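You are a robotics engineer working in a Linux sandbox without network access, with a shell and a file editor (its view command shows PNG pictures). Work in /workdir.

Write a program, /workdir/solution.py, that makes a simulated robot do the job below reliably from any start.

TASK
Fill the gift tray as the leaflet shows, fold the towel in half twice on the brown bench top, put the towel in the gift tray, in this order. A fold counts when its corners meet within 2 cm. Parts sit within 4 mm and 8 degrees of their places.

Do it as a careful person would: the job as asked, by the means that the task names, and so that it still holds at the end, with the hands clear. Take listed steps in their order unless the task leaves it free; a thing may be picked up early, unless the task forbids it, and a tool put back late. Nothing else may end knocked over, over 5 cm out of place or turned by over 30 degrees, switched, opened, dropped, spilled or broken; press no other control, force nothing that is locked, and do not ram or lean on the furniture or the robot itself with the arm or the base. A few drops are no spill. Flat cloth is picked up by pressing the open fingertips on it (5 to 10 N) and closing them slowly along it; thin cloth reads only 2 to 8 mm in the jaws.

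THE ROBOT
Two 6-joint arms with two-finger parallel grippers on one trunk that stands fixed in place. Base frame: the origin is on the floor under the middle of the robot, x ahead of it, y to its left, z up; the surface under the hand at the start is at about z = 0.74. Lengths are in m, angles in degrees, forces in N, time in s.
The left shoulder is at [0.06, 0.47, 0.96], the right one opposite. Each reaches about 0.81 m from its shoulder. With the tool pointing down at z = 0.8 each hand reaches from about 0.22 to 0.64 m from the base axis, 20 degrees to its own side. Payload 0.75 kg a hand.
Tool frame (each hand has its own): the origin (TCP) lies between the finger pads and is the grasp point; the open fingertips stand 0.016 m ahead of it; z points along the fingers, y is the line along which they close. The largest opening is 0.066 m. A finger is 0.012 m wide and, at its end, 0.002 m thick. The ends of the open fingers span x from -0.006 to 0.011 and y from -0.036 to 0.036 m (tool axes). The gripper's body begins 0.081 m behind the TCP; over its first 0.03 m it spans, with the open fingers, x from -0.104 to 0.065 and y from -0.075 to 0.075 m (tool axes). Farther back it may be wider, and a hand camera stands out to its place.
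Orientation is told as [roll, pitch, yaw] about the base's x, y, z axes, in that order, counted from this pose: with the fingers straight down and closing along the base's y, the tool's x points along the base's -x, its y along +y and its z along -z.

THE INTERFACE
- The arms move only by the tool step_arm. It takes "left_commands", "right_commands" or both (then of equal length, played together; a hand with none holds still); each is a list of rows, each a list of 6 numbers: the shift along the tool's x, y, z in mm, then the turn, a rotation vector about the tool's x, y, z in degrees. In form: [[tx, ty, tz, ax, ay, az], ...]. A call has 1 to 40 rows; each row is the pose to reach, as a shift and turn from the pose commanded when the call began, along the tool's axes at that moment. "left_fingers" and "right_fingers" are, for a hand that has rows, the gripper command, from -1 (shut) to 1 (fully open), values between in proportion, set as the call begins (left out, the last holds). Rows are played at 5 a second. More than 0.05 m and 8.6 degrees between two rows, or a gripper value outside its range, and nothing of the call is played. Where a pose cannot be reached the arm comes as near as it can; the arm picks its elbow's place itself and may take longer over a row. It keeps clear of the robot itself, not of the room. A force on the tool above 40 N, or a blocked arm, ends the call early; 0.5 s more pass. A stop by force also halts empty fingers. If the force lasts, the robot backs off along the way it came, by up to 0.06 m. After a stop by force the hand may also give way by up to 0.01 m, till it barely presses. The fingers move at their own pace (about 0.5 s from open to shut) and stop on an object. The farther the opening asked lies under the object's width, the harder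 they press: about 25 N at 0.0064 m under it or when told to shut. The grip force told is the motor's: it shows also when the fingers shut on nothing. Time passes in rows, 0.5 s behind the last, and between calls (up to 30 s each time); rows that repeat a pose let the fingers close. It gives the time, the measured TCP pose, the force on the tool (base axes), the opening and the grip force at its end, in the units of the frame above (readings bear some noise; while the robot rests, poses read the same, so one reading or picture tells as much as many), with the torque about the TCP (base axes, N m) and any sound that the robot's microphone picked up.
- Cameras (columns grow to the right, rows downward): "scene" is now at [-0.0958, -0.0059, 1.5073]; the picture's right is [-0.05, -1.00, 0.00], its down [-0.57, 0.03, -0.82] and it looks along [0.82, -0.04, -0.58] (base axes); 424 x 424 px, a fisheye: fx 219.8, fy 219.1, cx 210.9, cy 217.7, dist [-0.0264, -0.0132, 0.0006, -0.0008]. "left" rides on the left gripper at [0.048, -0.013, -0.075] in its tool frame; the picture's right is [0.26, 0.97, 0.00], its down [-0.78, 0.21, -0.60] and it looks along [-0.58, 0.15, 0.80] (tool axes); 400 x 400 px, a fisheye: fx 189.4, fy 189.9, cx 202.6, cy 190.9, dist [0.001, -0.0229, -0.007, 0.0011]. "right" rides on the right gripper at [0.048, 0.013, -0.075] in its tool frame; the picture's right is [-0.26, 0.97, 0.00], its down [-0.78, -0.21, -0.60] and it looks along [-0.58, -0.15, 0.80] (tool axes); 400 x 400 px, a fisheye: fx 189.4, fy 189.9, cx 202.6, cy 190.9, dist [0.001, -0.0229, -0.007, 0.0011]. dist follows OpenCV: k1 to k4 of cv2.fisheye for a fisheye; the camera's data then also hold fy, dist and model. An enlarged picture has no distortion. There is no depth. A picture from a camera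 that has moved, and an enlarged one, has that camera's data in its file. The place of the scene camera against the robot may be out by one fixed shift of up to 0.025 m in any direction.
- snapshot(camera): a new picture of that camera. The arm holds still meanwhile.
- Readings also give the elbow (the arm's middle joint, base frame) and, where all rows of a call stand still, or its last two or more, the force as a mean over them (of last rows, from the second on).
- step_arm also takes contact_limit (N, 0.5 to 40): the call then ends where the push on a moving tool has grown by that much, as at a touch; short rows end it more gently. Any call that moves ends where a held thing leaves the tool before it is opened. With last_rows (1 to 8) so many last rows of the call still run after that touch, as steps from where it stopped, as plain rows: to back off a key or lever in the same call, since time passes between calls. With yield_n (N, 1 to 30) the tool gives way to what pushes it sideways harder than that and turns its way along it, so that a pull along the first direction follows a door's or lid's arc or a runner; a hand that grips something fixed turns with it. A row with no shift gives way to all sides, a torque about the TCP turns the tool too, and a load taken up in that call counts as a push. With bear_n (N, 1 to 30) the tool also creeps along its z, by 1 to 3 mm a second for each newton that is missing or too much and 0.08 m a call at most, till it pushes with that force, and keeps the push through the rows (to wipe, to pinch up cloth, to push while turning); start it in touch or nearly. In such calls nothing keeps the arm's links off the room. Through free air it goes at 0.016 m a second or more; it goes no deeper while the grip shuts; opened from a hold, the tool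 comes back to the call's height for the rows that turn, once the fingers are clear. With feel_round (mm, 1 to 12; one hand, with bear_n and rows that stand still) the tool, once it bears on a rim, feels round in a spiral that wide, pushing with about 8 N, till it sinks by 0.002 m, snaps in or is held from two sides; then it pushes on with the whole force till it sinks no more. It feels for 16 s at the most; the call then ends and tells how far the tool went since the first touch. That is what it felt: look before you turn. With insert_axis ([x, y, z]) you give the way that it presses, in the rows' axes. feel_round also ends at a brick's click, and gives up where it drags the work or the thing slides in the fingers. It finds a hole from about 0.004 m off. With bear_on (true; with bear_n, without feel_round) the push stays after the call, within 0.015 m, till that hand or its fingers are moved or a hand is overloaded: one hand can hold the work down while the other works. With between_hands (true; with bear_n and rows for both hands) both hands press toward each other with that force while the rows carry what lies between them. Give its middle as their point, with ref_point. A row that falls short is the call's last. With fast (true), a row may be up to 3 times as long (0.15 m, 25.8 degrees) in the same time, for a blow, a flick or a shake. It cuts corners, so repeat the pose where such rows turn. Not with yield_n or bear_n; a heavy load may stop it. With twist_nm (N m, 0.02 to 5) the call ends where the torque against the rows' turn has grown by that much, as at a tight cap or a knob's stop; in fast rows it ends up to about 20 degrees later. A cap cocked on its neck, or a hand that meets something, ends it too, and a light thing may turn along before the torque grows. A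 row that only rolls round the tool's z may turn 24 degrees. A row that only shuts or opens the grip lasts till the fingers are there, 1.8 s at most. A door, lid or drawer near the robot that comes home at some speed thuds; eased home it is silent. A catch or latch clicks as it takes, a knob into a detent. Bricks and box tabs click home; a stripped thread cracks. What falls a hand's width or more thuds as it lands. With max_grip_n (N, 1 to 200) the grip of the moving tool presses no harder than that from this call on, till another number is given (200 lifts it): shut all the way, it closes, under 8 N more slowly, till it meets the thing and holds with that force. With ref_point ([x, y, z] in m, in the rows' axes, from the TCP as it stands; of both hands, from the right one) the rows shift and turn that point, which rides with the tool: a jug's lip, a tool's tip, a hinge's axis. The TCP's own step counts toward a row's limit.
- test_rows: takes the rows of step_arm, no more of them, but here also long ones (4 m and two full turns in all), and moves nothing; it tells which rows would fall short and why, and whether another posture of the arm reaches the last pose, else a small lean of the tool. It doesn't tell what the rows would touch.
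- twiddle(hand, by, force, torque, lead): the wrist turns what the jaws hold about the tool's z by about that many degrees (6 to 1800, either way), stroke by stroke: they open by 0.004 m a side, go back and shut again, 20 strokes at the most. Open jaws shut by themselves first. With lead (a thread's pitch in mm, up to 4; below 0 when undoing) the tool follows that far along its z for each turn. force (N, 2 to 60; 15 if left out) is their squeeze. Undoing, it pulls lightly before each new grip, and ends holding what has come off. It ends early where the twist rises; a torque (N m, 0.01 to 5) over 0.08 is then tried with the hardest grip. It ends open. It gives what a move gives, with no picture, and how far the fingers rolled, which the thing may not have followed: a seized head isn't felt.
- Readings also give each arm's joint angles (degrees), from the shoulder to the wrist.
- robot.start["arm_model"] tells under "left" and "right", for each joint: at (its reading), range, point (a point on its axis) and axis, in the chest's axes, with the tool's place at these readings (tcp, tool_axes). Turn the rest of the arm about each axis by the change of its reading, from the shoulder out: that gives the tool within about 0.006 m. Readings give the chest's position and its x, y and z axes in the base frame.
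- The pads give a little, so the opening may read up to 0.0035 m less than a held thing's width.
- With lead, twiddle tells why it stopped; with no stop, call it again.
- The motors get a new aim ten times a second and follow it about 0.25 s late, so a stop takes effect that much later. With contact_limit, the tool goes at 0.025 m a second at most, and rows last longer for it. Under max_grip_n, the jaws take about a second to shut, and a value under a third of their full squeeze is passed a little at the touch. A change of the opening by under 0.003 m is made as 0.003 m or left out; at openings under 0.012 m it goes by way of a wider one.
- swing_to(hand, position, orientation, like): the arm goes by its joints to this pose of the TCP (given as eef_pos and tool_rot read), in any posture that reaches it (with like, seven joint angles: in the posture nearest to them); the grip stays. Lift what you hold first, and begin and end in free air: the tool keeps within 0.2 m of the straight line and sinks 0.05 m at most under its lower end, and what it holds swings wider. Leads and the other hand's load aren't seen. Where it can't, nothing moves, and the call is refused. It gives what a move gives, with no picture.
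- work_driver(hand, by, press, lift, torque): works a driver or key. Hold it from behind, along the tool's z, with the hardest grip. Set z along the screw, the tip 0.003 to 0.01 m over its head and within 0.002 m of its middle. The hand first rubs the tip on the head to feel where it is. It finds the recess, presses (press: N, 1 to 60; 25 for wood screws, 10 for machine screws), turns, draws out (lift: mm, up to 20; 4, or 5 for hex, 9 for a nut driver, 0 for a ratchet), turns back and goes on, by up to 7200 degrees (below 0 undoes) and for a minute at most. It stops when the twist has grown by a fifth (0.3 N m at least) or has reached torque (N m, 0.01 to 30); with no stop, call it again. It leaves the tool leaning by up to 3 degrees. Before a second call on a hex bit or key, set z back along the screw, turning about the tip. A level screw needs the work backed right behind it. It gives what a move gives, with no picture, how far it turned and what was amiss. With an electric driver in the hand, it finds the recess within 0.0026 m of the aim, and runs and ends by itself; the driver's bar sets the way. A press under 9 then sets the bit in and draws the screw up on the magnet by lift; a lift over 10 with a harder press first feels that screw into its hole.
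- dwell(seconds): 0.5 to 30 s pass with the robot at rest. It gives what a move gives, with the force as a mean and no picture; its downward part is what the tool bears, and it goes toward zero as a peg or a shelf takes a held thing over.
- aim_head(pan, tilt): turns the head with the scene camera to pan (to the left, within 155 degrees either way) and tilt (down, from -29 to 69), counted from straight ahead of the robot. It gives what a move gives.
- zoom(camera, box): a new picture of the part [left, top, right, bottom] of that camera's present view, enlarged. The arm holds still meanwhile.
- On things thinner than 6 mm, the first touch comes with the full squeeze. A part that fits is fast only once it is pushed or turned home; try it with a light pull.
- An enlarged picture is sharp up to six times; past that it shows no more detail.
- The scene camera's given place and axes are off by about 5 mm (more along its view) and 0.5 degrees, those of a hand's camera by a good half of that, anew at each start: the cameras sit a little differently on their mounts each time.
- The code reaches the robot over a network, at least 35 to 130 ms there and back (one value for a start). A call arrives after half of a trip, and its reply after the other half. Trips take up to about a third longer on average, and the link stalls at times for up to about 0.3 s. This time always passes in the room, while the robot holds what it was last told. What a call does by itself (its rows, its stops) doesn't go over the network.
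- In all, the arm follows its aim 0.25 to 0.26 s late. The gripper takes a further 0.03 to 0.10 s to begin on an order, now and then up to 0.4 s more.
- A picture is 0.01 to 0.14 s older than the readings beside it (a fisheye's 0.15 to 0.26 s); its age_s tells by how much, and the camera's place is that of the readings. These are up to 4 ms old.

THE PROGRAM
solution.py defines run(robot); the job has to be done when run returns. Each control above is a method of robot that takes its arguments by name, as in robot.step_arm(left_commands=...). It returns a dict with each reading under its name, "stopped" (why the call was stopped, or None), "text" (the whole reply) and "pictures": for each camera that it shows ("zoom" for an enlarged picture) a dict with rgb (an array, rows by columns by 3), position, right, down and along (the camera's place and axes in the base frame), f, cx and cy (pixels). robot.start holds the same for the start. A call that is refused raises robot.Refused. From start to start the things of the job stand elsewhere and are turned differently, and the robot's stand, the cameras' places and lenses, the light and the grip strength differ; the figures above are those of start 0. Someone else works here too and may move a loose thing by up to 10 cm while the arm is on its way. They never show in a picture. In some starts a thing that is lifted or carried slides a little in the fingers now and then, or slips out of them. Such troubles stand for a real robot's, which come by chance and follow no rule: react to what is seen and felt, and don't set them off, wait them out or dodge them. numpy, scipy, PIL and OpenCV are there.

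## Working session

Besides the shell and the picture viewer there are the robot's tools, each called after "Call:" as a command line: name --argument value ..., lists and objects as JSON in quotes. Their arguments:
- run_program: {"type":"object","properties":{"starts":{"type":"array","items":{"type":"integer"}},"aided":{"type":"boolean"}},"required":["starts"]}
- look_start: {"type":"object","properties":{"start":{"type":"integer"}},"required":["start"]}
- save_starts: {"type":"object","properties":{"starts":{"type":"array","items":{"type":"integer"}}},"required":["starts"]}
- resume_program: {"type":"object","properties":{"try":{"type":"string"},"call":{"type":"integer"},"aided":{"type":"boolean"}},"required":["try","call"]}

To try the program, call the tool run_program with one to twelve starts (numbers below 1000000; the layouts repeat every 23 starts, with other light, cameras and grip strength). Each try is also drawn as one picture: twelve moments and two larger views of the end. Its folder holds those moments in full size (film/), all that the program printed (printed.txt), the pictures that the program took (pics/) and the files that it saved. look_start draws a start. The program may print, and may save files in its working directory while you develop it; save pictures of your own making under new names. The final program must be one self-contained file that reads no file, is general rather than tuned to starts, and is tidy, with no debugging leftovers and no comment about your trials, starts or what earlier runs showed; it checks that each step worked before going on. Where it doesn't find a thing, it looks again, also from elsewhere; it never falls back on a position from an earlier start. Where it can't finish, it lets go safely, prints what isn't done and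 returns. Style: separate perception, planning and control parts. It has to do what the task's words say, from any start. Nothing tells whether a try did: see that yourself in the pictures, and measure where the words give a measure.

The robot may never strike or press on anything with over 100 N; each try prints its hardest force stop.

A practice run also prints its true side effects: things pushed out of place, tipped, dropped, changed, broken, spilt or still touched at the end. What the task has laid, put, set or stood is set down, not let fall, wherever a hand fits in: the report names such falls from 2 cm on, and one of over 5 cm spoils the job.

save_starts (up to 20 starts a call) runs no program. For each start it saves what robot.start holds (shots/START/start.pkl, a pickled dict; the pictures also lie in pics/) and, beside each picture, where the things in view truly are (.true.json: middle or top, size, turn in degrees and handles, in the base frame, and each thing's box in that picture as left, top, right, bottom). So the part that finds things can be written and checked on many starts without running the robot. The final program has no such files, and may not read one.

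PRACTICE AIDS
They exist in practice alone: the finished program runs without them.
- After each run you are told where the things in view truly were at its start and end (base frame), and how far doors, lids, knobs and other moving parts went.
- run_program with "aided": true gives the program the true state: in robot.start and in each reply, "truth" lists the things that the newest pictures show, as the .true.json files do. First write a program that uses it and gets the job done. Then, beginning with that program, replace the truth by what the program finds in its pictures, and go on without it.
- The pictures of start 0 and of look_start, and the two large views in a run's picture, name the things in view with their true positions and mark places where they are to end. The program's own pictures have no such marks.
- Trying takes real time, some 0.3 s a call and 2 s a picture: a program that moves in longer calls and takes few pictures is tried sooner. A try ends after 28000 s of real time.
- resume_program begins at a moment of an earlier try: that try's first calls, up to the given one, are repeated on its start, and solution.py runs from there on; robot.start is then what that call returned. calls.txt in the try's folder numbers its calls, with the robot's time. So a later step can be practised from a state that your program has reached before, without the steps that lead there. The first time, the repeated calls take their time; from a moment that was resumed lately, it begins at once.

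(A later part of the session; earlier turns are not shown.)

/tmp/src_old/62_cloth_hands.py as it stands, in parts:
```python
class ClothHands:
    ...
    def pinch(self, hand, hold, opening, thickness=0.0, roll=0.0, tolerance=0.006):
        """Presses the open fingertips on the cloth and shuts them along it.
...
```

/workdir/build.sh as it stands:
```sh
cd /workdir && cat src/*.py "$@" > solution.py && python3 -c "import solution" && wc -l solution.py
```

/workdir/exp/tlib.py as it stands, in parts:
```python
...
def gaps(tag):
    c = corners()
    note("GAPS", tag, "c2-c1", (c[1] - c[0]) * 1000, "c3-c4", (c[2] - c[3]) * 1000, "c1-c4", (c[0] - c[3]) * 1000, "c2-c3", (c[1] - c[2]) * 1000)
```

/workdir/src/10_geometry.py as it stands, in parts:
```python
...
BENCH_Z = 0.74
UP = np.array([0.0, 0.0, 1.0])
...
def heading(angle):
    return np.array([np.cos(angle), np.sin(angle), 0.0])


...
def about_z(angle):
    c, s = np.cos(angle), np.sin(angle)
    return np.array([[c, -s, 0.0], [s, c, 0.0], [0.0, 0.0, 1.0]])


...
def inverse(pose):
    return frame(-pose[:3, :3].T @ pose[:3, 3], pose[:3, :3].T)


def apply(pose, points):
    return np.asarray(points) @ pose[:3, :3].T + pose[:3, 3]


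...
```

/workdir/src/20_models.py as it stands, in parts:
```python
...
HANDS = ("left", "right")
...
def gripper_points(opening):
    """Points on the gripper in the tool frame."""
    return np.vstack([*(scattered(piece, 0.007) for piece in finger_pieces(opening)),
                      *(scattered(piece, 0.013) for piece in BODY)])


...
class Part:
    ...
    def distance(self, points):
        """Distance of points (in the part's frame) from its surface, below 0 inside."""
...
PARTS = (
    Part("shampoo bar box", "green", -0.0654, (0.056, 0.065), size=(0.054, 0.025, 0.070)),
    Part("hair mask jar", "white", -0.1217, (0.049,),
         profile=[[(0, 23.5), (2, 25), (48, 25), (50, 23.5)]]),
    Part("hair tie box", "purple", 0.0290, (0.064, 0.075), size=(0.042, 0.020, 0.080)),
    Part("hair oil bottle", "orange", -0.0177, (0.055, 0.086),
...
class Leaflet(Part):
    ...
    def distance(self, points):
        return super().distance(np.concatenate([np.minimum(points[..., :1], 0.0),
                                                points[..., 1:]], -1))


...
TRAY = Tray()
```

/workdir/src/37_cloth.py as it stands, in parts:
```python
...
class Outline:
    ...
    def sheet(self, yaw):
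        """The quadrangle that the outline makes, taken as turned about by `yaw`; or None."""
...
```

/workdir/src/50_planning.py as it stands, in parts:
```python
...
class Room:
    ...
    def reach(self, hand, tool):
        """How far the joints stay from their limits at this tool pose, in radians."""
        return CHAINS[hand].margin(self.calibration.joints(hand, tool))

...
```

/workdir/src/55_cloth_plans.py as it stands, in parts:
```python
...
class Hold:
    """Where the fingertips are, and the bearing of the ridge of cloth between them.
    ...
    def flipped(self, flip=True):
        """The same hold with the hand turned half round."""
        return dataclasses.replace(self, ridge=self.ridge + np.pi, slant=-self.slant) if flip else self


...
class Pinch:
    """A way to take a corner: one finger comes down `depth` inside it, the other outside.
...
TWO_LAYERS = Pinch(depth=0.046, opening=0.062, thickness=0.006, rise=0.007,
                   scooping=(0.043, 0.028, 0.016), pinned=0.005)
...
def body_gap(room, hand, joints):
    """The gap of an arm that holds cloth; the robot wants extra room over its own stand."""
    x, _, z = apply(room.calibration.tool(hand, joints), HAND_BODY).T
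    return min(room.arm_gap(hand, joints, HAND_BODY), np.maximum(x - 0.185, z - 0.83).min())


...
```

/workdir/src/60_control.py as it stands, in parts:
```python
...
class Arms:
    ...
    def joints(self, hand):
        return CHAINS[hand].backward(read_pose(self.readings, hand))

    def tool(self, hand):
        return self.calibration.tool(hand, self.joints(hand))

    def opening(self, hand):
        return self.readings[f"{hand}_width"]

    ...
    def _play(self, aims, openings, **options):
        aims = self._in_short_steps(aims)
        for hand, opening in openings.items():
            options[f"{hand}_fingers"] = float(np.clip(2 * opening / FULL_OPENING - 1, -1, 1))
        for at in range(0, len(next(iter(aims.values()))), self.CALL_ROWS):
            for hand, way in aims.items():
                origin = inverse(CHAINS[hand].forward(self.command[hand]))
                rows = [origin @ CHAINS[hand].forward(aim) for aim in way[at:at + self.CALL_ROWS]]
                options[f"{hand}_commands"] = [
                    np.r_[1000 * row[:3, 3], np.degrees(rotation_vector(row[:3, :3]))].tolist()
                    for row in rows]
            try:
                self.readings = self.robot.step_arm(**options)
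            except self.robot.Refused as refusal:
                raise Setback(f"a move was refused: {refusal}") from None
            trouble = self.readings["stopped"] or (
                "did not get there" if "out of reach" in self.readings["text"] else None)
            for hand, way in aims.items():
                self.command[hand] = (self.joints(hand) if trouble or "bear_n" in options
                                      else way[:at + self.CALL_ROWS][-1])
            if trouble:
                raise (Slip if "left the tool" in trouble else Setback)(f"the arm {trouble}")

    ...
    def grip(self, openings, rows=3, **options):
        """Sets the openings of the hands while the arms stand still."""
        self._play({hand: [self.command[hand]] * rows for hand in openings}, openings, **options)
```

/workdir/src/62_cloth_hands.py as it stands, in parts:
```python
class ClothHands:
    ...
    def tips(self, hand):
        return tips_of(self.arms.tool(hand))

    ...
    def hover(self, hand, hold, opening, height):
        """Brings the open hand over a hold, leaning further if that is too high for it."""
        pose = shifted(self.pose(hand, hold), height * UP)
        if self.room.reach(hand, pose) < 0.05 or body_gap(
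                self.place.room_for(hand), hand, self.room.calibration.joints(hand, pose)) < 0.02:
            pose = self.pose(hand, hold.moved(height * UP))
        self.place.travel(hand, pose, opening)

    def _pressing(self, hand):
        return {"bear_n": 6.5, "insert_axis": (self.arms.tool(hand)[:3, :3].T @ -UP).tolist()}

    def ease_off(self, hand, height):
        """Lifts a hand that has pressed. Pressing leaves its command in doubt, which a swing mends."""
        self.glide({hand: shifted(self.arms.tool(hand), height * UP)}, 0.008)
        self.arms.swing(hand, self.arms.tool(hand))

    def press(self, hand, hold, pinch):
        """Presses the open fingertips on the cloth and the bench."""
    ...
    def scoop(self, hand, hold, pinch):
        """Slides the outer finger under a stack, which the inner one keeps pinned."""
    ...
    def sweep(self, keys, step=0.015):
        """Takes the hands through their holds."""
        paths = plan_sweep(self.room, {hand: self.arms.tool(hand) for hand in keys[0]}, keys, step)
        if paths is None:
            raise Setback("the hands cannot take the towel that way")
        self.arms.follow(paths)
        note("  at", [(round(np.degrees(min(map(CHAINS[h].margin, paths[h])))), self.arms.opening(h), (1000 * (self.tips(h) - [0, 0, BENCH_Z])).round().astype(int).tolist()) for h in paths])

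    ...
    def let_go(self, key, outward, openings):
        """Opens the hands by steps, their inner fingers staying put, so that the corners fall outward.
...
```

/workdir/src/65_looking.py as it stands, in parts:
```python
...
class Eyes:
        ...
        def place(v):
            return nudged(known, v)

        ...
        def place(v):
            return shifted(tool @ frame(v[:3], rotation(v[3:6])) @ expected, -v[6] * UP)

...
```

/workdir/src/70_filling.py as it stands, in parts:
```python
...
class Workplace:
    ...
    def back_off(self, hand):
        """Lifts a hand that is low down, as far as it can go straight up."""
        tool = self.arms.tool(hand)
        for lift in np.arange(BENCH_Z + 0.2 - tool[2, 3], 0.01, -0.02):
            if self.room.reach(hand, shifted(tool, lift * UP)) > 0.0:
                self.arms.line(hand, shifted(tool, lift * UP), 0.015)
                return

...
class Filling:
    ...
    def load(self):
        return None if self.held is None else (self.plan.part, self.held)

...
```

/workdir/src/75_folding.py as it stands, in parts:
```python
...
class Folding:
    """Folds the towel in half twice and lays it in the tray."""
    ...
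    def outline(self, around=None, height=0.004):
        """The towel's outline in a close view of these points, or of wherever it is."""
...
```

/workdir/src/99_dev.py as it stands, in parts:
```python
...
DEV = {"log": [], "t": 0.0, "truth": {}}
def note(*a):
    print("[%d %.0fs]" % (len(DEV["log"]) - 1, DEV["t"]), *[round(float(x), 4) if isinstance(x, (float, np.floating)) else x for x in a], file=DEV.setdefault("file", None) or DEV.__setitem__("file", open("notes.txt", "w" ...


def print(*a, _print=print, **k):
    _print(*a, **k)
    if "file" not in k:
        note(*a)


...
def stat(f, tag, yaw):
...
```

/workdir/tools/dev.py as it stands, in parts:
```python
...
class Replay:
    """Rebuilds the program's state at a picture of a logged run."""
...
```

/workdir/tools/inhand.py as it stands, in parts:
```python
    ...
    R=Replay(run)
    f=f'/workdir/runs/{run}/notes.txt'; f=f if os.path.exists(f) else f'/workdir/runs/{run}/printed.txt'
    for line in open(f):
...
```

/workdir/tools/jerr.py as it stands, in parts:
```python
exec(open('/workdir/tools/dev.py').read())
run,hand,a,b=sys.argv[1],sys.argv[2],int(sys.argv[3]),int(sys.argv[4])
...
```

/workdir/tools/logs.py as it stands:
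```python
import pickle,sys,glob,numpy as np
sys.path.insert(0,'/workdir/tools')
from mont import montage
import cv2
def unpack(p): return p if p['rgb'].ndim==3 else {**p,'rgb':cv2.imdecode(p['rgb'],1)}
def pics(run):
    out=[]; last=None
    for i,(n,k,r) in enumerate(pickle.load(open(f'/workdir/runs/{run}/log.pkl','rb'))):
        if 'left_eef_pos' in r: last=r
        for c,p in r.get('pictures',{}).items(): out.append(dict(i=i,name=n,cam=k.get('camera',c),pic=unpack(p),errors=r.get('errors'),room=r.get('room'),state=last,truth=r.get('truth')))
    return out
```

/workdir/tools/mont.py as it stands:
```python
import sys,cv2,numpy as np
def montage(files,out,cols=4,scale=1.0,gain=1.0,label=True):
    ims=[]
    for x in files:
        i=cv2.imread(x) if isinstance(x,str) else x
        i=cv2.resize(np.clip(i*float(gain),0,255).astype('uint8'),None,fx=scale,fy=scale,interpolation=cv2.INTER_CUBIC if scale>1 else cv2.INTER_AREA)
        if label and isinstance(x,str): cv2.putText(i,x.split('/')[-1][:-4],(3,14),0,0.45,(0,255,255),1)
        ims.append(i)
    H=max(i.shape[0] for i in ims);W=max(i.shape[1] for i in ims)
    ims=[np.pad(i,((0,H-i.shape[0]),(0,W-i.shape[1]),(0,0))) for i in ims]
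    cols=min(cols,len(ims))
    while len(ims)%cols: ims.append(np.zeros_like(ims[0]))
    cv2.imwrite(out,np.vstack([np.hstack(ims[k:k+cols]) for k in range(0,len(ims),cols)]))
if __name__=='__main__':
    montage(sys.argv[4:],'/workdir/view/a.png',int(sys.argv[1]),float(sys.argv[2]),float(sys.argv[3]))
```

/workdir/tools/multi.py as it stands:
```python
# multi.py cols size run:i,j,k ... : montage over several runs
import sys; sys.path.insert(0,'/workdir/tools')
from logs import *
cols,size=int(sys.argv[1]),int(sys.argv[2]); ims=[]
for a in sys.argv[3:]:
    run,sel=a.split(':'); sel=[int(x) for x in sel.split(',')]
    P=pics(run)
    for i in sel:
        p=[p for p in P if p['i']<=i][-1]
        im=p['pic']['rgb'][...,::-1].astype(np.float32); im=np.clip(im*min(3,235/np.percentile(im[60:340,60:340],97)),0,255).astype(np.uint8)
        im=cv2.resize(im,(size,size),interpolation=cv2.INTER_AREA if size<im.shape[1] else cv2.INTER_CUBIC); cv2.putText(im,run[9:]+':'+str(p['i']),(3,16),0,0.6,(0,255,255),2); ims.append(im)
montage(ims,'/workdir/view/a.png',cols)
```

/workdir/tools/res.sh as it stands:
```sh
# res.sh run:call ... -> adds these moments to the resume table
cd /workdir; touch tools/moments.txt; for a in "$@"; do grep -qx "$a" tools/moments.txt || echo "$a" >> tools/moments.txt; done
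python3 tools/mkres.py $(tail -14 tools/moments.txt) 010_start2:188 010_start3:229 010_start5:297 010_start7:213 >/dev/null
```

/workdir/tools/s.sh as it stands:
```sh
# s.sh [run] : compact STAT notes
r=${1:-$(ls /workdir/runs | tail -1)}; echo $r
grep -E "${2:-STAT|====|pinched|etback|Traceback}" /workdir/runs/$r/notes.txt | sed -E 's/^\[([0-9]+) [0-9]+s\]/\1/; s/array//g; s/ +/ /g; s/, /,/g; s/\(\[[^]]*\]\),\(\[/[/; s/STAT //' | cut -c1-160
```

```bash
cd /workdir && for s in 4 19 7; do sh tools/s.sh 082_start$s "STAT (nipped|raised|land2|odd|packet|scooped|carried|land3|end)|corner stack|SHAPE 2" | cut -c1-170; done; for s in 0 2 3 5 12 17 21; do sh tools/s.sh 082_start$s "STAT (nipped)" | tail -1; done
```

```text
082_start4
332 corner stack right [269.1 90.8] [274.3 90.9]
345 corner stack left [411.8 291.1] [413.2 295.3]
353 nipped 56 c2 [480,-36,3] c1 [28,221,12] c3 [2,-8,4] c4 [20,212,15] tips [[224,231,15],[28,213,10]] [0.0044,0.0041] gaps [12,9,223,221,231,213]
356 corner stack right [496.2 -48.7] [503.4 -49.1]
358 corner stack left [622.6 153.2] [617.8 166. ]
359 raised 58 c2 [491,-44,3] c1 [15,135,96] c3 [3,-8,4] c4 [2,130,100] tips [[198,126,94],[8,127,95]] [0.0042,0.0037] gaps [14,8,136,137,144,130]
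361 land2 58 c2 [490,-44,3] c1 [34,27,32] c3 [3,-8,5] c4 [20,28,30] tips [[219,35,26],[27,23,26]] [0.0041,0.003] gaps [14,8,43,40,47,35]
367 SHAPE 2 0.0364 ([164.5,244.7,134. ,251.5]),59)
368 odd 58 c2 [490,-44,3] c1 [14,24,21] c3 [3,-9,5] c4 [8,-30,7] tips [] [0.0321,0.032] gaps [55,9,28,22,35,31]
082_start19
320 corner stack right [293.4 87.9] [296.5 84. ]
333 corner stack left [443.2 290.7] [449.3 284. ]
341 nipped 55 c2 [505,-48,3] c1 [30,222,8] c3 [5,-10,3] c4 [22,215,36] tips [[224,228,10],[27,218,8]] [0.0044,0.0036] gaps [11,11,224,226,234,216]
344 corner stack right [521.6 -57.6] [518.2 -58.9]
346 corner stack left [652.7 136.7] [654.7 150. ]
347 raised 55 c2 [519,-56,3] c1 [15,189,3] c3 [5,-10,3] c4 [7,114,120] tips [[193,132,94],[6,131,95]] [0.0042,0.0027] gaps [75,11,190,124,199,115]
349 land2 55 c2 [519,-56,3] c1 [46,163,3] c3 [5,-10,3] c4 [13,21,46] tips [[213,40,26],[21,35,23]] [0.0044,0.0027] gaps [145,11,169,33,178,25]
355 SHAPE 2 0.0362 ([158.3,244.9,134.6,245.3]),55)
356 packet 55 c2 [519,-56,3] c1 [47,164,3] c3 [5,-10,3] c4 [1,-4,16] tips [] [0.0323,0.0315] gaps [175,11,171,7,179,4]
361 corner stack right [517.6 -61.9] [522.7 -60.9]
372 scooped 55 c2 [521,-2,12] c1 [2,134,3] c3 [5,-12,17] c4 [-5,-8,26] tips [[3,3,8]] [0.0323,0.0086] gaps [143,13,134,11,146,10]
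377 carried 177 c2 [269,-377,265] c1 [-68,-31,69] c3 [12,-13,265] c4 [16,-7,278] tips [] [0.0323,0.0072] gaps [87,18,74,8,81,18]
380 land3 177 c2 [561,-300,22] c1 [70,118,35] c3 [11,-14,21] c4 [14,-11,36] tips [[10,-7,19]] [0.0323,0.0072] gaps [141,18,137,4,145,18]
386 SHAPE 2 0.0447 ([178.9,251.3,208.3,212.6]),179)
387 end 177 c2 [615,-297,7] c1 [119,123,34] c3 [9,-32,7] c4 [22,-35,17] tips [] [0.0323,0.0336] gaps [186,33,171,14,190,41]
082_start7
284 corner stack right [280.1 34.8] [288.2 35.2]
297 corner stack left [399.1 252.6] [398.2 252. ]
305 nipped 63 c2 [505,-69,3] c1 [30,217,23] c3 [3,-12,13] c4 [20,205,19] tips [[225,233,12],[31,210,10]] [0.0043,0.0047] gaps [15,12,219,218,230,206]
308 corner stack right [527.8 -73.1] [537.8 -81.8]
310 corner stack left [630.8 137.9] [613.8 145.2]
311 raised 66 c2 [521,-76,3] c1 [24,124,109] c3 [4,-11,13] c4 [5,126,107] tips [[213,120,95],[19,129,94]] [0.0039,0.0047] gaps [19,12,126,137,137,126]
313 land2 66 c2 [521,-76,3] c1 [24,13,40] c3 [4,-10,17] c4 [8,26,36] tips [[218,38,26],[24,22,25]] [0.0039,0.0047] gaps [20,11,27,36,30,27]
319 SHAPE 2 0.0335 ([141.8,237.6,135.3,251.2]),68)
320 packet 68 c2 [522,-76,3] c1 [15,-3,29] c3 [4,-11,14] c4 [-2,-1,31] tips [] [0.032,0.0316] gaps [17,12,16,12,14,2]
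324 corner stack right [534.5 -82.4] [534.6 -81.3]
335 scooped 68 c2 [514,-20,17] c1 [0,-23,53] c3 [-1,-26,32] c4 [-6,-44,48] tips [[6,-1,15]] [0.032,0.009] gaps [21,26,23,18,4,44]
340 carried -179 c2 [294,-401,268] c1 [34,-6,288] c3 [19,-18,281] c4 [44,-21,292] tips [] [0.032,0.009] gaps [18,26,34,25,20,48]
343 land3 -179 c2 [583,-299,27] c1 [25,-15,57] c3 [13,-22,39] c4 [27,-32,60] tips [[7,2,20]] [0.032,0.009] gaps [17,26,29,17,14,42]
349 SHAPE 2 0.0345 ([144.3,245. ,131. ,259.6]),-173)
350 end -179 c2 [629,-270,7] c1 [23,-10,27] c3 [3,-21,8] c4 [6,-26,14] tips [] [0.032,0.0339] gaps [23,21,25,6,23,27]
357 nipped 64 c2 [512,-73,3] c1 [30,219,28] c3 [6,-7,3] c4 [31,221,36] tips [[231,234,15],[35,213,13]] [0.0043,0.0046] gaps [1,9,221,229,228,223]
314 nipped 57 c2 [479,-35,3] c1 [34,219,14] c3 [4,-13,9] c4 [14,206,33] tips [[224,231,14],[31,212,16]] [0.0065,0.0061] gaps [24,14,222,219,234,207]
335 nipped 62 c2 [520,-43,3] c1 [31,216,13] c3 [13,-3,14] c4 [30,218,18] tips [[225,234,15],[27,213,10]] [0.0046,0.0065] gaps [2,13,218,222,220,220]
355 nipped 64 c2 [498,-71,3] c1 [25,219,11] c3 [0,-2,16] c4 [23,221,20] tips [[224,236,14],[26,214,10]] [0.0042,0.0064] gaps [3,2,221,225,223,222]
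371 nipped 56 c2 [479,-22,3] c1 [31,215,12] c3 [3,-6,5] c4 [23,211,21] tips [[227,230,12],[28,210,12]] [0.0044,0.0046] gaps [9,7,217,218,223,212]
349 nipped 62 c2 [507,-72,3] c1 [27,221,24] c3 [1,-8,6] c4 [22,216,34] tips [[228,235,15],[27,215,10]] [0.0043,0.0065] gaps [7,8,223,224,230,217]
458 nipped 66 c2 [497,13,3] c1 [39,216,15] c3 [4,-12,3] c4 [24,203,21] tips [[231,218,17],[36,211,13]] [0.0046,0.0044] gaps [20,13,219,216,230,205]
```

```bash
cd /workdir && python3 tools/multi.py 5 320 082_start4:353,356,359,361,367 082_start19:341,344,347,349,355 082_start7:305,308,313,319,335 && sh tools/s.sh 082_start4 "pinched|  at |open" | tail -9; sh tools/s.sh 082_start19 "pinched|  at " | tail -14 | head -6
```

```text
322 at [(20,0.0121,[427,220,8]),(15,0.0117,[474,11,9])]
323 at [(31,0.0121,[424,223,68]),(16,0.0116,[476,7,65])]
340 pinched right 0.007
350 pinched left 0.0066
354 at [(4,0.0036,[387,30,94]),(28,0.0042,[488,191,94])]
360 at [(16,0.003,[484,-9,26]),(19,0.0041,[575,160,26])]
362 open [[-0.3,2.7,-2.2])]
363 open [[ 1.2,3.1,-1.7])]
364 at [(17,0.032,[489,-24,116]),(17,0.0321,[593,170,115])]
292 at [(30,0.0025,[343,99,21]),(20,0.0029,[408,-113,21])]
296 at [(32,0.0325,[329,110,108]),(25,0.0319,[404,-131,108])]
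310 at [(19,0.0123,[454,221,7]),(12,0.012,[501,10,7])]
311 at [(28,0.0123,[453,222,68]),(13,0.012,[505,7,65])]
328 pinched right 0.0036
338 pinched left 0.0046
```

View /workdir/view/a.png

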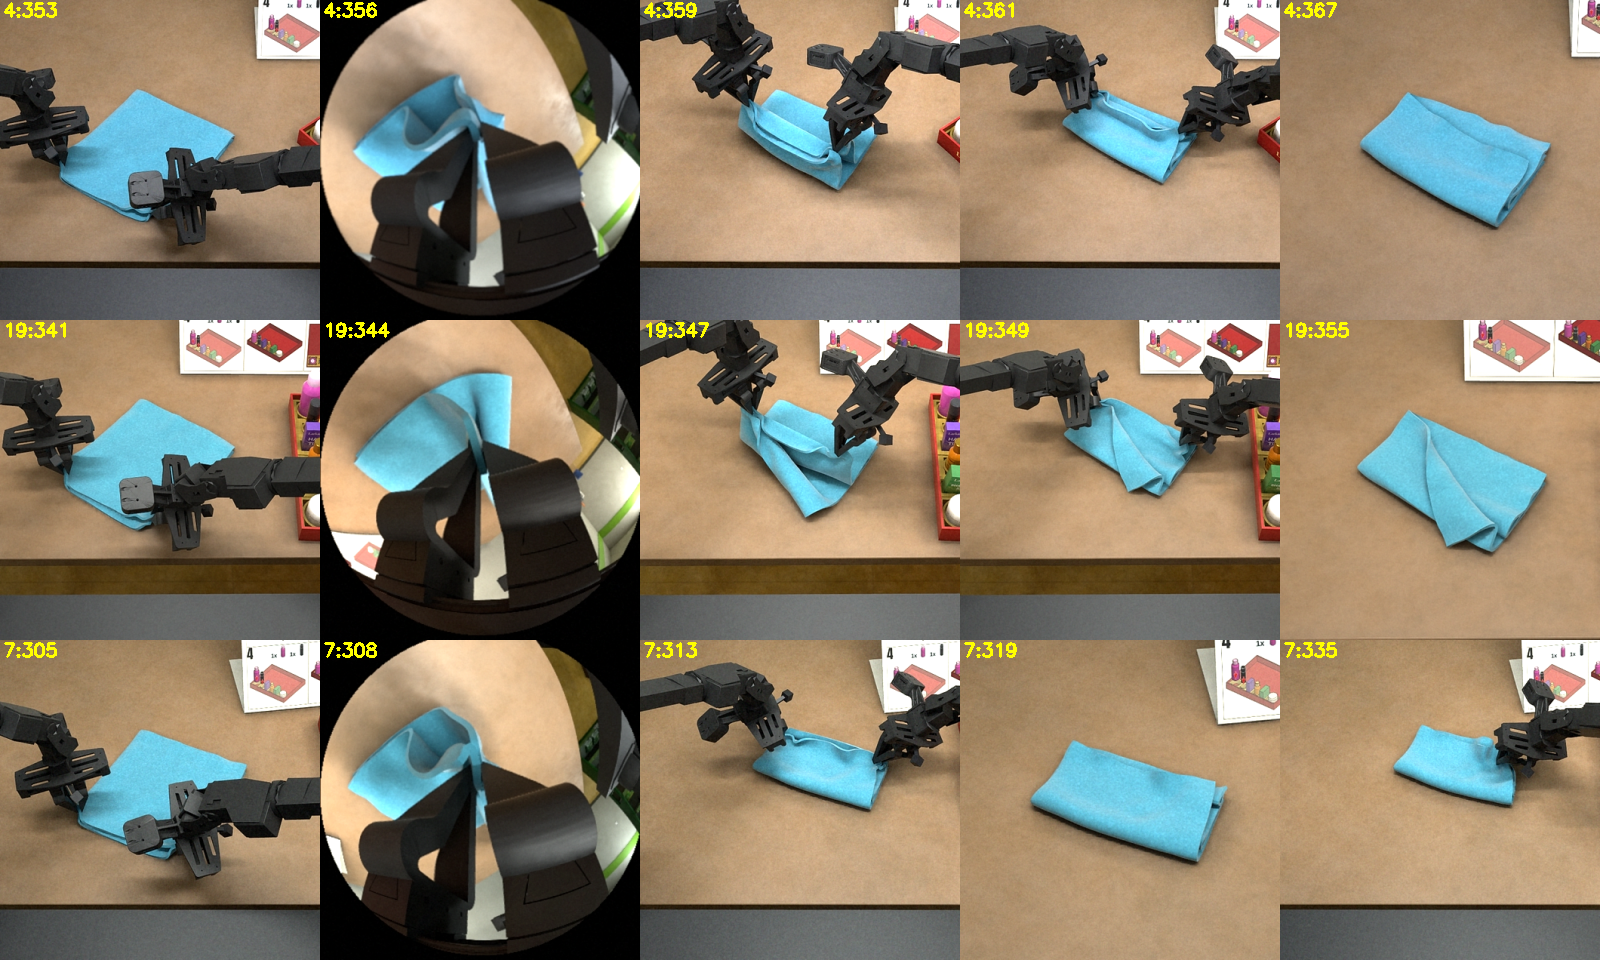

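```bash
cd /workdir && grep -h "SHAPE 1" runs/082_start{19,4}/notes.txt | cut -c1-30; sed -i 's/return {"bear_n": 6.5, /return {"bear_n": DEV.get("bear", 6.5), /' src/62_cloth_hands.py && cat > exp/s1.py <<'EOF'

def Cn():
    return (np.array(DEV["truth"]["towel"]["own_corners"]) - [0, 0, BENCH_Z])[DEV["order"]]

def trial(f, yaw, name, pinch, angle=-45, bear=6.5, aside=0.0):
    H = f.hands
    DEV["bear"] = bear
    c = Cn() @ about_z(yaw)
    A = about_z(yaw) @ [min(c[0, 0], c[3, 0]) - 0.002, max(c[0, 1], c[3, 1]) + 0.002, BENCH_Z]
    inward = yaw + np.radians(angle)
    hold = pinch.hold(A + aside * heading(inward + np.pi / 2), inward, True)
    H.hover("right", hold, pinch.opening, 0.06)
    H.press("right", hold, pinch)
    z = H.tips("right")[2] - BENCH_Z
    H.scoop("right", hold, pinch)
    f.arms.grip({"right": 0.0}, 7, max_grip_n=40, **H._pressing("right"))
    o = [f.arms.opening("right")]
    H.ease_off("right", 0.014)
    at = H.tips("right") * [1, 1, 0] + BENCH_Z * UP
    key = lambda s, h: {"right": Hold(at + s * heading(yaw - np.pi / 4) + h * UP, inward - np.pi / 2).flipped()}
    H.sweep([key(0.01, 0.05), key(0.02, 0.10)], 0.012)
    o.append(f.arms.opening("right"))
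    stat(f, "lifted", yaw)
    rel = ((Cn() - H.tips("right") + BENCH_Z * UP) @ about_z(yaw) * 1000).round().astype(int)
    H.sweep([key(0.005, 0.045), key(-0.003, 0.015)], 0.012)
    H.let_go(key(-0.003, 0.015), {"right": inward + np.pi}, (0.018, 0.032))
    stat(f, "released", yaw)
    d = ((Cn() @ about_z(yaw) - c) * 1000).round().astype(int)
    note("=====", name, "was", ((c[3] - c[0]) * 1000).round().astype(int)[:2].tolist(), "z", round(z * 1000), "open", [round(x * 1e4) for x in o], "c1", rel[0].tolist(), "c4", rel[3].tolist(), "moved", d[0].tolist(), d[3].tolist())

def experiment(place):
    f = Folding(place)
    yaw = f.outline(height=0.009).sheet(np.radians(58)).yaw
    stat(f, "square", yaw)
    for v in VARIANTS:
        try:
            trial(f, yaw, *v)
        except Setback as e:
            note("===== setback", v[0], e)
            f.arms.grip({"right": 0.04}); place.back_off("right")
EOF
cat > exp/v.py <<'EOF'
S3 = (0.043, 0.028, 0.016)
VARIANTS = [
 ("firm", Pinch(0.046, 0.062, 0.006, 0.005, S3, 0.003)),
 ("deep", Pinch(0.058, 0.066, 0.006, 0.007, (0.05, 0.034, 0.018), 0.005)),
 ("base", TWO_LAYERS),
 ("deepfirm", Pinch(0.058, 0.066, 0.006, 0.005, (0.05, 0.034, 0.018), 0.0035), -45, 9),
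 ("firm", Pinch(0.046, 0.062, 0.006, 0.005, S3, 0.003)),
 ("deep", Pinch(0.058, 0.066, 0.006, 0.007, (0.05, 0.034, 0.018), 0.005)),
]
EOF
sh tools/res.sh 082_start19:315 082_start4:327 082_start7:319; sh build.sh exp/s1.py exp/v.py; sed -n 1,3p runs/082_start19/calls.txt; grep -n "^31[456]" runs/082_start19/calls.txt | cut -c1-80
```

```text
[299 550s] SHAPE 1 0.0656 (arr
[315 604s] SHAPE 1 0.0652 (arr
[311 565s] SHAPE 1 0.0633 (arr
[327 616s] SHAPE 1 0.0637 (arr
3040 solution.py
1 2.3 s swing_to
2 4.8 s swing_to
3 6.2 s aim_head
314:314 604.0 s snapshot
315:315 604.3 s zoom
316:316 604.5 s zoom
```

Call:
resume_program --try "082_start19" --call 315 --aided true

```text
start 19: the program ran to its end; ended at 824 s after 116 calls; force stops 0; side effects: none; picture: runs/083_start19/film.png
truly, at the start (base frame, m): gift tray middle [0.466, -0.284, 0.76], turned -93.0 degrees; hair mask jar middle [0.323, -0.001, 0.765], turned 148.0 degrees; shampoo bar box middle [0.468, -0.093, 0.775], turned -84.0 degrees; hair oil bottle middle [0.63, 0.061, 0.785], turned -84.0 degrees; hair tie box middle [0.425, 0.056, 0.78], turned -134.0 degrees; hair mist bottle middle [0.565, 0.025, 0.789], turned -89.0 degrees; conditioner bottle middle [0.511, 0.001, 0.799], turned 85.0 degrees; towel middle [0.506, 0.348, 0.759], its own corners [[0.417, 0.432, 0.775], [0.508, 0.365, 0.743], [0.669, 0.255, 0.743], [0.422, 0.202, 0.743]], 35% lying open; brown bench top top [0.655, 0.07, 0.74], turned -90.0 degrees; gift tray top [0.464, -0.317, 0.744], turned -93.0 degrees
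truly, at the end (base frame, m): gift tray middle [0.465, -0.285, 0.76], turned -93.0 degrees; hair mask jar middle [0.348, -0.191, 0.769], turned 130.0 degrees; shampoo bar box middle [0.402, -0.196, 0.783], turned -93.0 degrees; hair oil bottle middle [0.453, -0.195, 0.789], turned -162.0 degrees; hair tie box middle [0.5, -0.199, 0.784], turned -93.0 degrees; hair mist bottle middle [0.545, -0.2, 0.793], turned -57.0 degrees; conditioner bottle middle [0.597, -0.203, 0.803], turned 53.0 degrees; towel middle [0.463, 0.125, 0.746], its own corners [[0.308, 0.176, 0.743], [0.44, -0.034, 0.743], [0.451, -0.042, 0.743], [0.299, 0.15, 0.752]], 50% lying open; brown bench top top [0.655, 0.07, 0.74], turned -90.0 degrees
```

```bash
cd /workdir; sh tools/s.sh "" "=====|Traceback"
```

```text
083_start19
26 ===== firm was [-2,-18] z -1 open [36,36] c1 [3,2,-1] c4 [-4,-3,32] moved [8,1,0] [2,8,4]
44 ===== deep was [-8,-11] z 0 open [61,59] c1 [7,-2,3] c4 [-16,-9,47] moved [21,15,0] [9,17,-6]
62 ===== base was [-21,-9] z -1 open [61,36] c1 [3,10,6] c4 [-1,-1,32] moved [6,7,0] [13,7,1]
80 ===== deepfirm was [-14,-8] z -2 open [53,51] c1 [7,-4,4] c4 [-8,-2,43] moved [22,7,0] [9,10,-3]
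98 ===== firm was [-27,-5] z -2 open [36,36] c1 [2,13,9] c4 [-3,2,39] moved [16,7,0] [12,11,2]
116 ===== deep was [-31,-1] z -1 open [74,72] c1 [4,14,0] c4 [-2,1,24] moved [0,11,0] [4,4,-4]
```

```bash
cd /workdir && python3 - <<'EOF'
import pickle
for run in ('083_start19','082_start19'):
    L=pickle.load(open(f'/workdir/runs/{run}/log.pkl','rb'))
    last=None
    for i,(n,kw,r) in enumerate(L):
        for t in r.get('truth') or []:
            if t['name']=='shampoo bar box' and 'centre' in t:
                c=[round(x*1000) for x in t['centre']]+[t.get('tilt')]
                if c!=last and (run[2]=='3' or i>60): print(run,i,n,c)
                last=c
EOF
uptime; ps aux --sort=-%cpu | head -4 | cut -c1-150
```

```text
083_start19 0 start [402, -196, 783, 8]
082_start19 78 step_arm [466, -93, 775, 1]
082_start19 79 step_arm [464, -95, 812, 0]
082_start19 80 dwell [464, -95, 813, 0]
082_start19 82 step_arm [405, -195, 855, 1]
082_start19 85 step_arm [406, -194, 835, 1]
082_start19 86 step_arm [405, -194, 819, 1]
082_start19 87 dwell [404, -194, 819, 1]
082_start19 89 step_arm [405, -195, 812, 0]
082_start19 90 step_arm [405, -194, 810, 0]
082_start19 91 step_arm [405, -193, 798, 1]
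082_start19 92 step_arm [405, -193, 792, 1]
082_start19 93 step_arm [405, -192, 782, 1]
082_start19 94 step_arm [405, -192, 779, 1]
082_start19 95 step_arm [405, -192, 779, 0]
082_start19 149 step_arm [404, -192, 779, 0]
082_start19 295 step_arm [403, -196, 782, 7]
082_start19 296 step_arm [402, -196, 783, 8]
082_start19 378 step_arm [404, -193, 779, 0]
 15:19:09 up 12:38,  0 users,  load average: 0.13, 0.04, 0.01
USER       PID %CPU %MEM    VSZ   RSS TTY      STAT START   TIME COMMAND
root         1  0.3  0.3  67228 14724 ?        S<Ll 02:40   2:33 /process_api --firecracker-init --addr 0.0.0.0:2024 --max-ws-buffer-size 32768 --bloc
root     13891  0.1  0.0      0     0 ?        I    15:07   0:01 [kdamond.0]
```

```bash
cd /workdir && cat > tools/gaps.py <<'EOF'
# gaps.py RUN... -> least gaps of the hands to the things during the towel's handling
exec(open('/workdir/tools/dev.py').read())
for run in sys.argv[1:]:
    L=pickle.load(open(f'/workdir/runs/{run}/log.pkl','rb')); R=Replay(run); R.at(R.P[-1]['i']); room=R.place.room
    room.seated=list(PARTS)
    first=[int(l[1:l.index(' ')]) for l in open(f'/workdir/runs/{run}/notes.txt') if 'SHAPE' in l]
    out=[]
    for i in range(first[0] if first else len(L),len(L)):
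        n,kw,r=L[i]
        if n!='step_arm': continue
        for h in HANDS:
            if h+'_commands' in kw:
                R.place.arms.readings=r; t=R.place.arms.tool(h); P=apply(t,gripper_points(round(r[h+'_width'],3)))
                g=min(p.distance(apply(inverse(room.poses[p]),P)).min() for p in PARTS if p in room.poses)
                gt=TRAY.distance(apply(inverse(room.poses[TRAY]),P)).min()
                if g<0.018 or gt<0.004: out.append(f"{i}{h[0]}:{g*1000:.0f}/{gt*1000:.0f}")
    print(run,' '.join(out))
EOF
python3 tools/gaps.py $(ls runs | grep ^082); grep -n "class Room" -A62 src/50_planning.py
```

```text
082_start0 
082_start12 293l:16/31 294l:14/38 325r:16/14 381r:14/36 412r:16/12 413r:11/10
082_start17 
082_start18 
082_start19 294r:12/12 295r:5/3 350r:16/19 351r:9/16 378r:18/15 381r:15/10 382r:8/9
082_start2 
082_start21 
082_start3 288r:16/46 289r:6/37
082_start4 363r:16/9
082_start5 395r:15/9
082_start7 
082_start8 
13:class Room:
14-    """What stands on the bench, and how far an arm stays from it."""
15-
16-    def __init__(self, calibration):
17-        self.calibration = calibration
18-        self.poses, self.seated, self.bench_edge = {}, [], 0.2
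19-        self.still_arm = []
20-
21-    def put_tray(self, pose):
22-        """Puts the tray, with the parts that sit in it, at a pose."""
23-        self.poses.update({TRAY: pose, **{part: pose @ TRAY.seat(part) for part in self.seated}})
24-
25-    def seat(self, part):
26-        self.seated.append(part)
27-        self.put_tray(self.poses[TRAY])
28-
29-    def changed(self, poses):
30-        """This room with some things moved, or gone where their pose is None."""
31-        room = copy.copy(self)
32-        room.poses = {thing: pose for thing, pose in {**self.poses, **poses}.items()
33-                      if pose is not None}
34-        return room
35-
36-    def beside(self, hand, joints):
37-        """This room with one arm standing still in it. The arms may pass each other closely."""
38-        room = copy.copy(self)
39-        room.still_arm = [(KDTree(apply(CHAINS[hand].forward(joints), HAND_BODY)), -0.015),
40-                          (KDTree(forearm_points(hand, joints)), WRIST_RADIUS - 0.015)]
41-        return room
42-
43-    def gap(self, points, without=()):
44-        """The least distance from the things, the bench, the robot and the next table."""
45-        x, y, z = points.T
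46-        return min(self.thing_gap(points, without), z.min() - BENCH_Z,
47-                   np.maximum(x - 0.17, z - 0.80).min(), np.maximum(y + 0.72, z - 0.95).min(),
48-                   *(tree.query(points, distance_upper_bound=AMPLE + radius)[0].min() - radius
49-                     for tree, radius in self.still_arm))
50-
51-    def thing_gap(self, points, without=()):
52-        """The least distance of the points from the things on the bench, AMPLE at the most."""
53-        gap = AMPLE
54-        for thing, pose in self.poses.items():
55-            if thing in without:
56-                continue
57-            low, high = apply(pose, thing.bounds).min(0), apply(pose, thing.bounds).max(0)
58-            near = points[np.all((points > low - AMPLE) & (points < high + AMPLE), axis=1)]
59-            if len(near):
60-                gap = min(gap, thing.distance(apply(inverse(pose), near)).min())
61-        return float(gap)
62-
63-    def reach(self, hand, tool):
64-        """How far the joints stay from their limits at this tool pose, in radians."""
65-        return CHAINS[hand].margin(self.calibration.joints(hand, tool))
66-
67-    def arm_gap(self, hand, joints, shape, without=()):
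68-        """The gap of an arm whose tool carries the points `shape`."""
69-        return min(self.gap(apply(self.calibration.tool(hand, joints), shape), without),
70-                   self.gap(forearm_points(hand, joints), without) - WRIST_RADIUS)
71-
72-
73-def eased(count):
74-    """Shares of a way for `count` rows that start and end gently."""
75-    share = np.arange(1, count + 1) / count
```

```bash
cd /workdir && python3 - <<'EOF'
import glob,re,numpy as np
for r in sorted(glob.glob('/workdir/runs/082_*'),key=lambda r:int(r.split('start')[1])):
    T=open(r+'/notes.txt').read().replace('array','').replace('np.float64','')
    for m in re.finditer(r'\] hem \[\(\(\[(.*?)\]\), \(\[(.*?)\]\), (.*?), (-?\d+)\).*\n.*\] site \[(.*?)\] (\S+) cost (\S+) (\S+)',T):
        a,b=[np.array(eval(m.group(k))) for k in (1,2)]; s=np.array([float(x) for x in m.group(5).split()]); y=np.radians(float(m.group(6)))
        d=((a+b)/2-s)@np.array([[np.cos(y),-np.sin(y)],[np.sin(y),np.cos(y)]])
        print(r.split('start')[1],s,m.group(6),'err',d.round(),int(m.group(4))-float(m.group(6)),m.group(3),m.group(7),m.group(8))
EOF
cat > /tmp/t2.py <<'EOF'
exec(open('/workdir/tools/dev.py').read())
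for run,ii in (('082_start19',(292,295,350,351,382)),('082_start3',(286,289)),('082_start12',(413,))):
    L=pickle.load(open(f'/workdir/runs/{run}/log.pkl','rb')); R=Replay(run); R.at(R.P[-1]['i']); room=R.place.room
    for i in ii:
        r=L[i][2]; h='right'
        if h+'_width' not in r: continue
        R.place.arms.readings=r; t=R.place.arms.tool(h); G=gripper_points(round(r[h+'_width'],3)); P=apply(t,G)
        d=np.min([p.distance(apply(inverse(room.poses[p]),P)) for p in PARTS],axis=0); k=d.argmin()
        print(run,i,round(d[k]*1000),G[k]*1000,P[k]*1000,'tilt',round(np.degrees(np.arccos(-t[2,2]))),'reach',round(np.degrees(room.reach(h,t))),'body_gap',round(1000*body_gap(room,h,room.calibration.joints(h,t))))
EOF
python3 /tmp/t2.py
```

```text
0 [326.2  40. ] 12.0 err [-7. -3.] 2.0 0.255 0.0269 0.0269
2 [326.2  40. ] 12.0 err [-31. -30.] 4.0 0.257 0.0137 0.0269
3 [339.2  40. ] 12.0 err [-40. -11.] 5.0 0.257 1.8912 0.0351
3 [339.2  40. ] 12.0 err [-1.  1.] -2.0 0.257 0.0269 0.0351
4 [326.2  40. ] 12.0 err [-8. -2.] 2.0 0.255 0.0269 0.0269
5 [326.2  40. ] 12.0 err [-8.  8.] 0.0 0.255 0.0269 0.027
7 [326.2  40. ] 12.0 err [-13.   0.] 3.0 0.255 0.0225 0.0269
8 [326.2  40. ] 12.0 err [ 4. -5.] 4.0 0.257 0.0354 0.0269
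12 [326.2  60. ] 12.0 err [ -6. -11.] 2.0 0.257 0.0351 0.0393
17 [326.2  40. ] 12.0 err [-17. -36.] 9.0 0.257 0.0197 0.0269
19 [339.2  40. ] 12.0 err [ -6. -49.] 9.0 0.256 0.1694 0.0352
21 [343.1  80. ] 20.0 err [-21. -31.] 5.0 0.255 0.7028 0.0978
082_start19 292 25 [-17.8 -31.7 -52.8] [ 416.6 -148.3  832.3] tilt 3 reach 22 body_gap 21
082_start19 295 5 [ -1.5 -33.5 -27.6] [ 398.  -160.   809.3] tilt 3 reach 25 body_gap 17
082_start19 350 16 [  40.  -77. -125.] [ 459.2 -170.7  831.6] tilt 35 reach 17 body_gap 15
082_start19 351 9 [  15.   -77.  -110.3] [ 488.6 -167.5  828.7] tilt 36 reach 17 body_gap 9
082_start19 382 8 [ 40.  77. -78.] [ 577.1 -214.3  862.8] tilt 13 reach 26 body_gap 8
082_start3 286 22 [-78.5 -30.  -81. ] [ 431.5 -150.9  859.4] tilt 0 reach 23 body_gap 25
082_start3 289 6 [-89.5 -30.  -81. ] [ 428.1 -168.6  858.5] tilt 0 reach 26 body_gap 9
082_start12 413 11 [ 40.  77. -78.] [ 541.2 -174.5  866. ] tilt 14 reach 28 body_gap 11
```

```bash
cd /workdir && sed -n 100,330p src/20_models.py
```

```text
    """Points along the middle of an arm from its elbow to its gripper."""
    elbow, wrist, tool = CHAINS[hand].links(joints)
    return np.vstack([between(elbow, wrist, 6), between(wrist, apply(tool, [0.0, 0.0, -0.12]), 3)])


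def arm_pieces(hand, joints, opening):
    """Convex pieces that together cover an arm, in the base frame."""
    chain = CHAINS[hand]
    elbow, wrist, tool = chain.links(joints)
    knob = WRIST_RADIUS * np.vstack([np.eye(3), -np.eye(3)])
    spine = [chain.shoulder - 0.2 * UP, chain.shoulder, elbow, wrist, apply(tool, [0.0, 0.0, -0.13])]
    return [apply(tool, piece) for piece in finger_pieces(opening) + BODY] + [
        np.vstack([a + knob, b + knob]) for a, b in itertools.pairwise(spine)]


@dataclass
class Edges:
    """Points on a model's edges, each with its direction and the side that it bounds."""
    points: np.ndarray
    along: np.ndarray
    inward: np.ndarray
    kind: np.ndarray

    def subset(self, keep):
        return Edges(self.points[keep], self.along[keep], self.inward[keep], self.kind[keep])


class Part:
    """A part of the gift set. Its frame lies in the middle of its foot, z along its height."""

    OUTLINE, CREASE = range(2)

    def __init__(self, name, colour, pocket, grips, *, profile=None, size=None):
        self.name, self.colour, self.pocket, self.grips = name, colour, pocket, grips
        self.round = profile is not None
        if self.round:
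            self.profile = [np.array(piece) / 1000 for piece in profile]
            self.pieces = [np.vstack([radius * circle(40) + z * UP for z, radius in piece])
                           for piece in self.profile]
        else:
            self.pieces = [box_corners([-size[0] / 2, -size[1] / 2, 0.0],
                                       [size[0] / 2, size[1] / 2, size[2]])]
        self.cloud = np.vstack(self.pieces)
        self.half = self.cloud[:, :2].max(0)
        self.height = self.cloud[:, 2].max()
        self.radius = np.linalg.norm(self.cloud[:, :2], axis=1).max()
        self.middle = UP * self.height / 2
        self.bounds = box_corners(self.cloud.min(0), self.cloud.max(0))

    def edges(self, eye, spacing=0.002):
        """The outline as seen from `eye` (in the part's frame)."""
        view = unit(self.middle - eye)
        across = unit(np.cross(view, UP if abs(view[2]) < 0.9 else [1.0, 0.0, 0.0]))
        plane = np.array([across, np.cross(view, across)])

        def flat(points):
            depth = np.maximum((points - eye) @ view, 1e-3)
            return ((points - eye) @ plane.T / depth[:, None]).astype(np.float32)

        hulls = [piece[cv2.convexHull(flat(piece), returnPoints=False)[:, 0]]
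                 for piece in self.pieces]
        found = []
        for hull in hulls:
            sides = np.roll(hull, -1, axis=0) - hull
            ends = np.cumsum(np.linalg.norm(sides, axis=1))
            marks = np.arange(spacing / 2, ends[-1], spacing)
            index = np.searchsorted(ends, marks)
            along = unit(sides[index])
            points = hull[index] + sides[index] - along * (ends[index] - marks)[:, None]
            inward = unit(np.cross(along, points - eye))
            inward *= np.sign(np.sum(inward * (hull.mean(0) - points), axis=1))[:, None]
            keep = np.ones(len(points), bool)
            for other in hulls:
                if other is not hull:
                    keep &= ~inside_convex(flat(other), flat(points - 0.001 * inward))
            found.append((points[keep], along[keep], inward[keep],
                          np.full(keep.sum(), self.OUTLINE)))
        return Edges(*map(np.concatenate, zip(*found)))

    def patches(self, eye):
        """Points that should show a colour (weight above 0) or not (below 0)."""
        edges = self.edges(eye, 0.005)
        depth = 0.4 * self.half.min()
        points = np.vstack([edges.points + edges.inward * step * depth for step in (0.7, 1.8, -1)])
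        return [(self.colour, points, np.repeat([0.6, 0.6, -0.8], len(edges.points)))]

    def contrast(self, view, lines, kind, trust=0.0):
        """How much each step along the search lines (outside to inside) looks like the edge.

        With `trust`, edges count a little even where the colour is not the part's.
        """
        light = sample(view.light, lines)
        change = np.gradient(light, axis=1) / (0.15 + light.mean(1, keepdims=True))
        own = sample(view.colour(self.colour), lines)
        inner, outer = (running_mean(own, offset) for offset in (5, -5))
        outer *= kind[:, None] == self.OUTLINE
        return np.linalg.norm(change, axis=2) * np.maximum(inner, trust) * (1.0 - 0.8 * outer)

    def distance(self, points):
        """Distance of points (in the part's frame) from its surface, below 0 inside."""
        if self.round:
            radial = np.hypot(points[..., 0], points[..., 1])
            return np.min([slab_distance(np.stack(
                [radial - np.interp(points[..., 2], *piece.T), piece[0, 0] - points[..., 2],
                 points[..., 2] - piece[-1, 0]], -1)) for piece in self.profile], axis=0)
        return slab_distance(np.abs(points - self.middle) - [*self.half, self.height / 2])


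# In the leaflet's order, each with its pocket's place along the tray's row and the heights at
# which it can be gripped. Profiles are (z, radius) in mm.
PARTS = (
    Part("shampoo bar box", "green", -0.0654, (0.056, 0.065), size=(0.054, 0.025, 0.070)),
    Part("hair mask jar", "white", -0.1217, (0.049,),
         profile=[[(0, 23.5), (2, 25), (48, 25), (50, 23.5)]]),
    Part("hair tie box", "purple", 0.0290, (0.064, 0.075), size=(0.042, 0.020, 0.080)),
    Part("hair oil bottle", "orange", -0.0177, (0.055, 0.086),
         profile=[[(0, 14.5), (2, 16), (62, 16), (71, 9)], [(71, 10.5), (90, 10.5), (91, 9.5)]]),
    Part("hair mist bottle", "black", 0.0748, (0.072, 0.092),
         profile=[[(0, 11), (2, 12), (70, 12), (97, 11.5), (98, 10.5)]]),
    Part("conditioner bottle", "pink", 0.1267, (0.077, 0.111),
         profile=[[(0, 18.5), (2, 20), (86, 20), (96, 11)], [(96, 13), (117, 13), (118, 12)]]),
)


class NearPart:
    """A part seen from close by: it mirrors what is round it, and a box shows its creases."""

    def __init__(self, part):
        self.part, self.patches = part, part.patches
        self.contrast = functools.partial(part.contrast, trust=0.4)

    def edges(self, eye):
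        part = self.part
        found = [dataclasses.astuple(part.edges(eye))]
        for axis, end in itertools.product((0, 1, 2), (-1, 1)) if not part.round else ():
            size, offset = np.r_[part.half, part.height / 2], eye - part.middle
            first, second = np.roll(np.eye(3), -axis, axis=0)[1:]
            for side in (-1, 1):
                if min(end * offset @ first - size @ first, side * offset @ second - size @ second) > 0.008:
                    middle = part.middle + (end * first + side * second) * size
                    way = np.eye(3)[axis]
                    points = between(middle - way * size, middle + way * size, int(size[axis] / 0.0015))
                    found.append((points, *(np.broadcast_to(v, points.shape) for v in (way, -end * first)),
                                  np.full(len(points), part.CREASE)))
        return Edges(*map(np.concatenate, zip(*found)))


class UpperPart:
    """What stands out of the tray of a part in its pocket."""

    def __init__(self, part):
        self.part, self.contrast = part, functools.partial(part.contrast, trust=0.4)

    def edges(self, eye):
        edges = self.part.edges(eye)
        return edges.subset(edges.points[:, 2] > 0.038)


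class Leaflet(Part):
    """The leaflet's front sheet, which leans back on the far side of the bench."""

    LEAN = np.radians(20.0)

    def __init__(self):
        super().__init__("leaflet", "paper", None, (), size=(0.002, 0.42, 0.295))

    def edges(self, eye, spacing=0.01):
        return super().edges(eye, spacing)

    def patches(self, eye):
        edges = self.edges(eye, 0.025)
        points = np.vstack([edges.points + edges.inward * step for step in (0.01, 0.04, -0.02)])
        return [(self.colour, points, np.repeat([1.0, 0.6, -0.6], len(edges.points)))]

    def distance(self, points):
        return super().distance(np.concatenate([np.minimum(points[..., :1], 0.0),
                                                points[..., 1:]], -1))


LEAFLET = Leaflet()


class Tray:
    """The gift tray. Its frame lies in the middle of its foot; the row of pockets is at -x."""

    HALF = np.array([0.125, 0.160])
    INNER = HALF - 0.004
    HEIGHT, FLOOR = 0.040, 0.004
    ROW_X, ROW_FRONT, ROW_TOP, POCKET_TOP = -0.088, -0.055, 0.0262, 0.0282
    PLAY = 0.0026
    BAY = np.array([(ROW_FRONT + INNER[0]) / 2, 0.0, FLOOR])
    TOP, FOOT, SHELL, RIM = range(4)

    def __init__(self):
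        self.pieces = [box_corners([*-self.HALF, 0.0], [*self.HALF, self.HEIGHT])]
        self.middle, self.bounds = UP * self.HEIGHT / 2, self.pieces[0]
        self._lines = []
        for part in PARTS:
            self._add_pocket(part)
        self._add_row()
        self._add_walls()
        *fields, self._faces = map(np.concatenate, zip(*self._lines))
        self._edges = Edges(*fields)

    def seat(self, part):
        """The pose of a part in its pocket."""
        return frame([self.ROW_X, part.pocket, self.FLOOR])

    def _add(self, points, along, inward, kind, face=UP):
        self._lines.append((points, *(np.broadcast_to(v, points.shape) for v in (along, inward)),
                            np.full(len(points), kind), np.broadcast_to(face, points.shape)))

    def _add_line(self, start, end, spacing, inward, kind, face=UP):
        way = np.subtract(end, start)
        self._add(between(start, end, int(np.linalg.norm(way) / spacing)), unit(way),
                  inward, kind, face)

    def _add_pocket(self, part):
        centre = np.array([self.ROW_X, part.pocket, self.POCKET_TOP])
        if part.round:
            out = circle(40)
            self._add(centre + (part.radius + self.PLAY) * out, np.cross(UP, out), out, self.TOP)
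            return
        for axis, sign in itertools.product((0, 1), (-1, 1)):
            out, way = sign * np.eye(3)[axis], np.eye(3)[1 - axis] * part.half[1 - axis]
            middle = centre + out * (part.half[axis] + self.PLAY)
            self._add_line(middle - way, middle + way, 0.003, out, self.TOP)

    def _add_row(self):
        x, y, _ = np.eye(3)
        back, end = -self.INNER[0], self.INNER[1]
```

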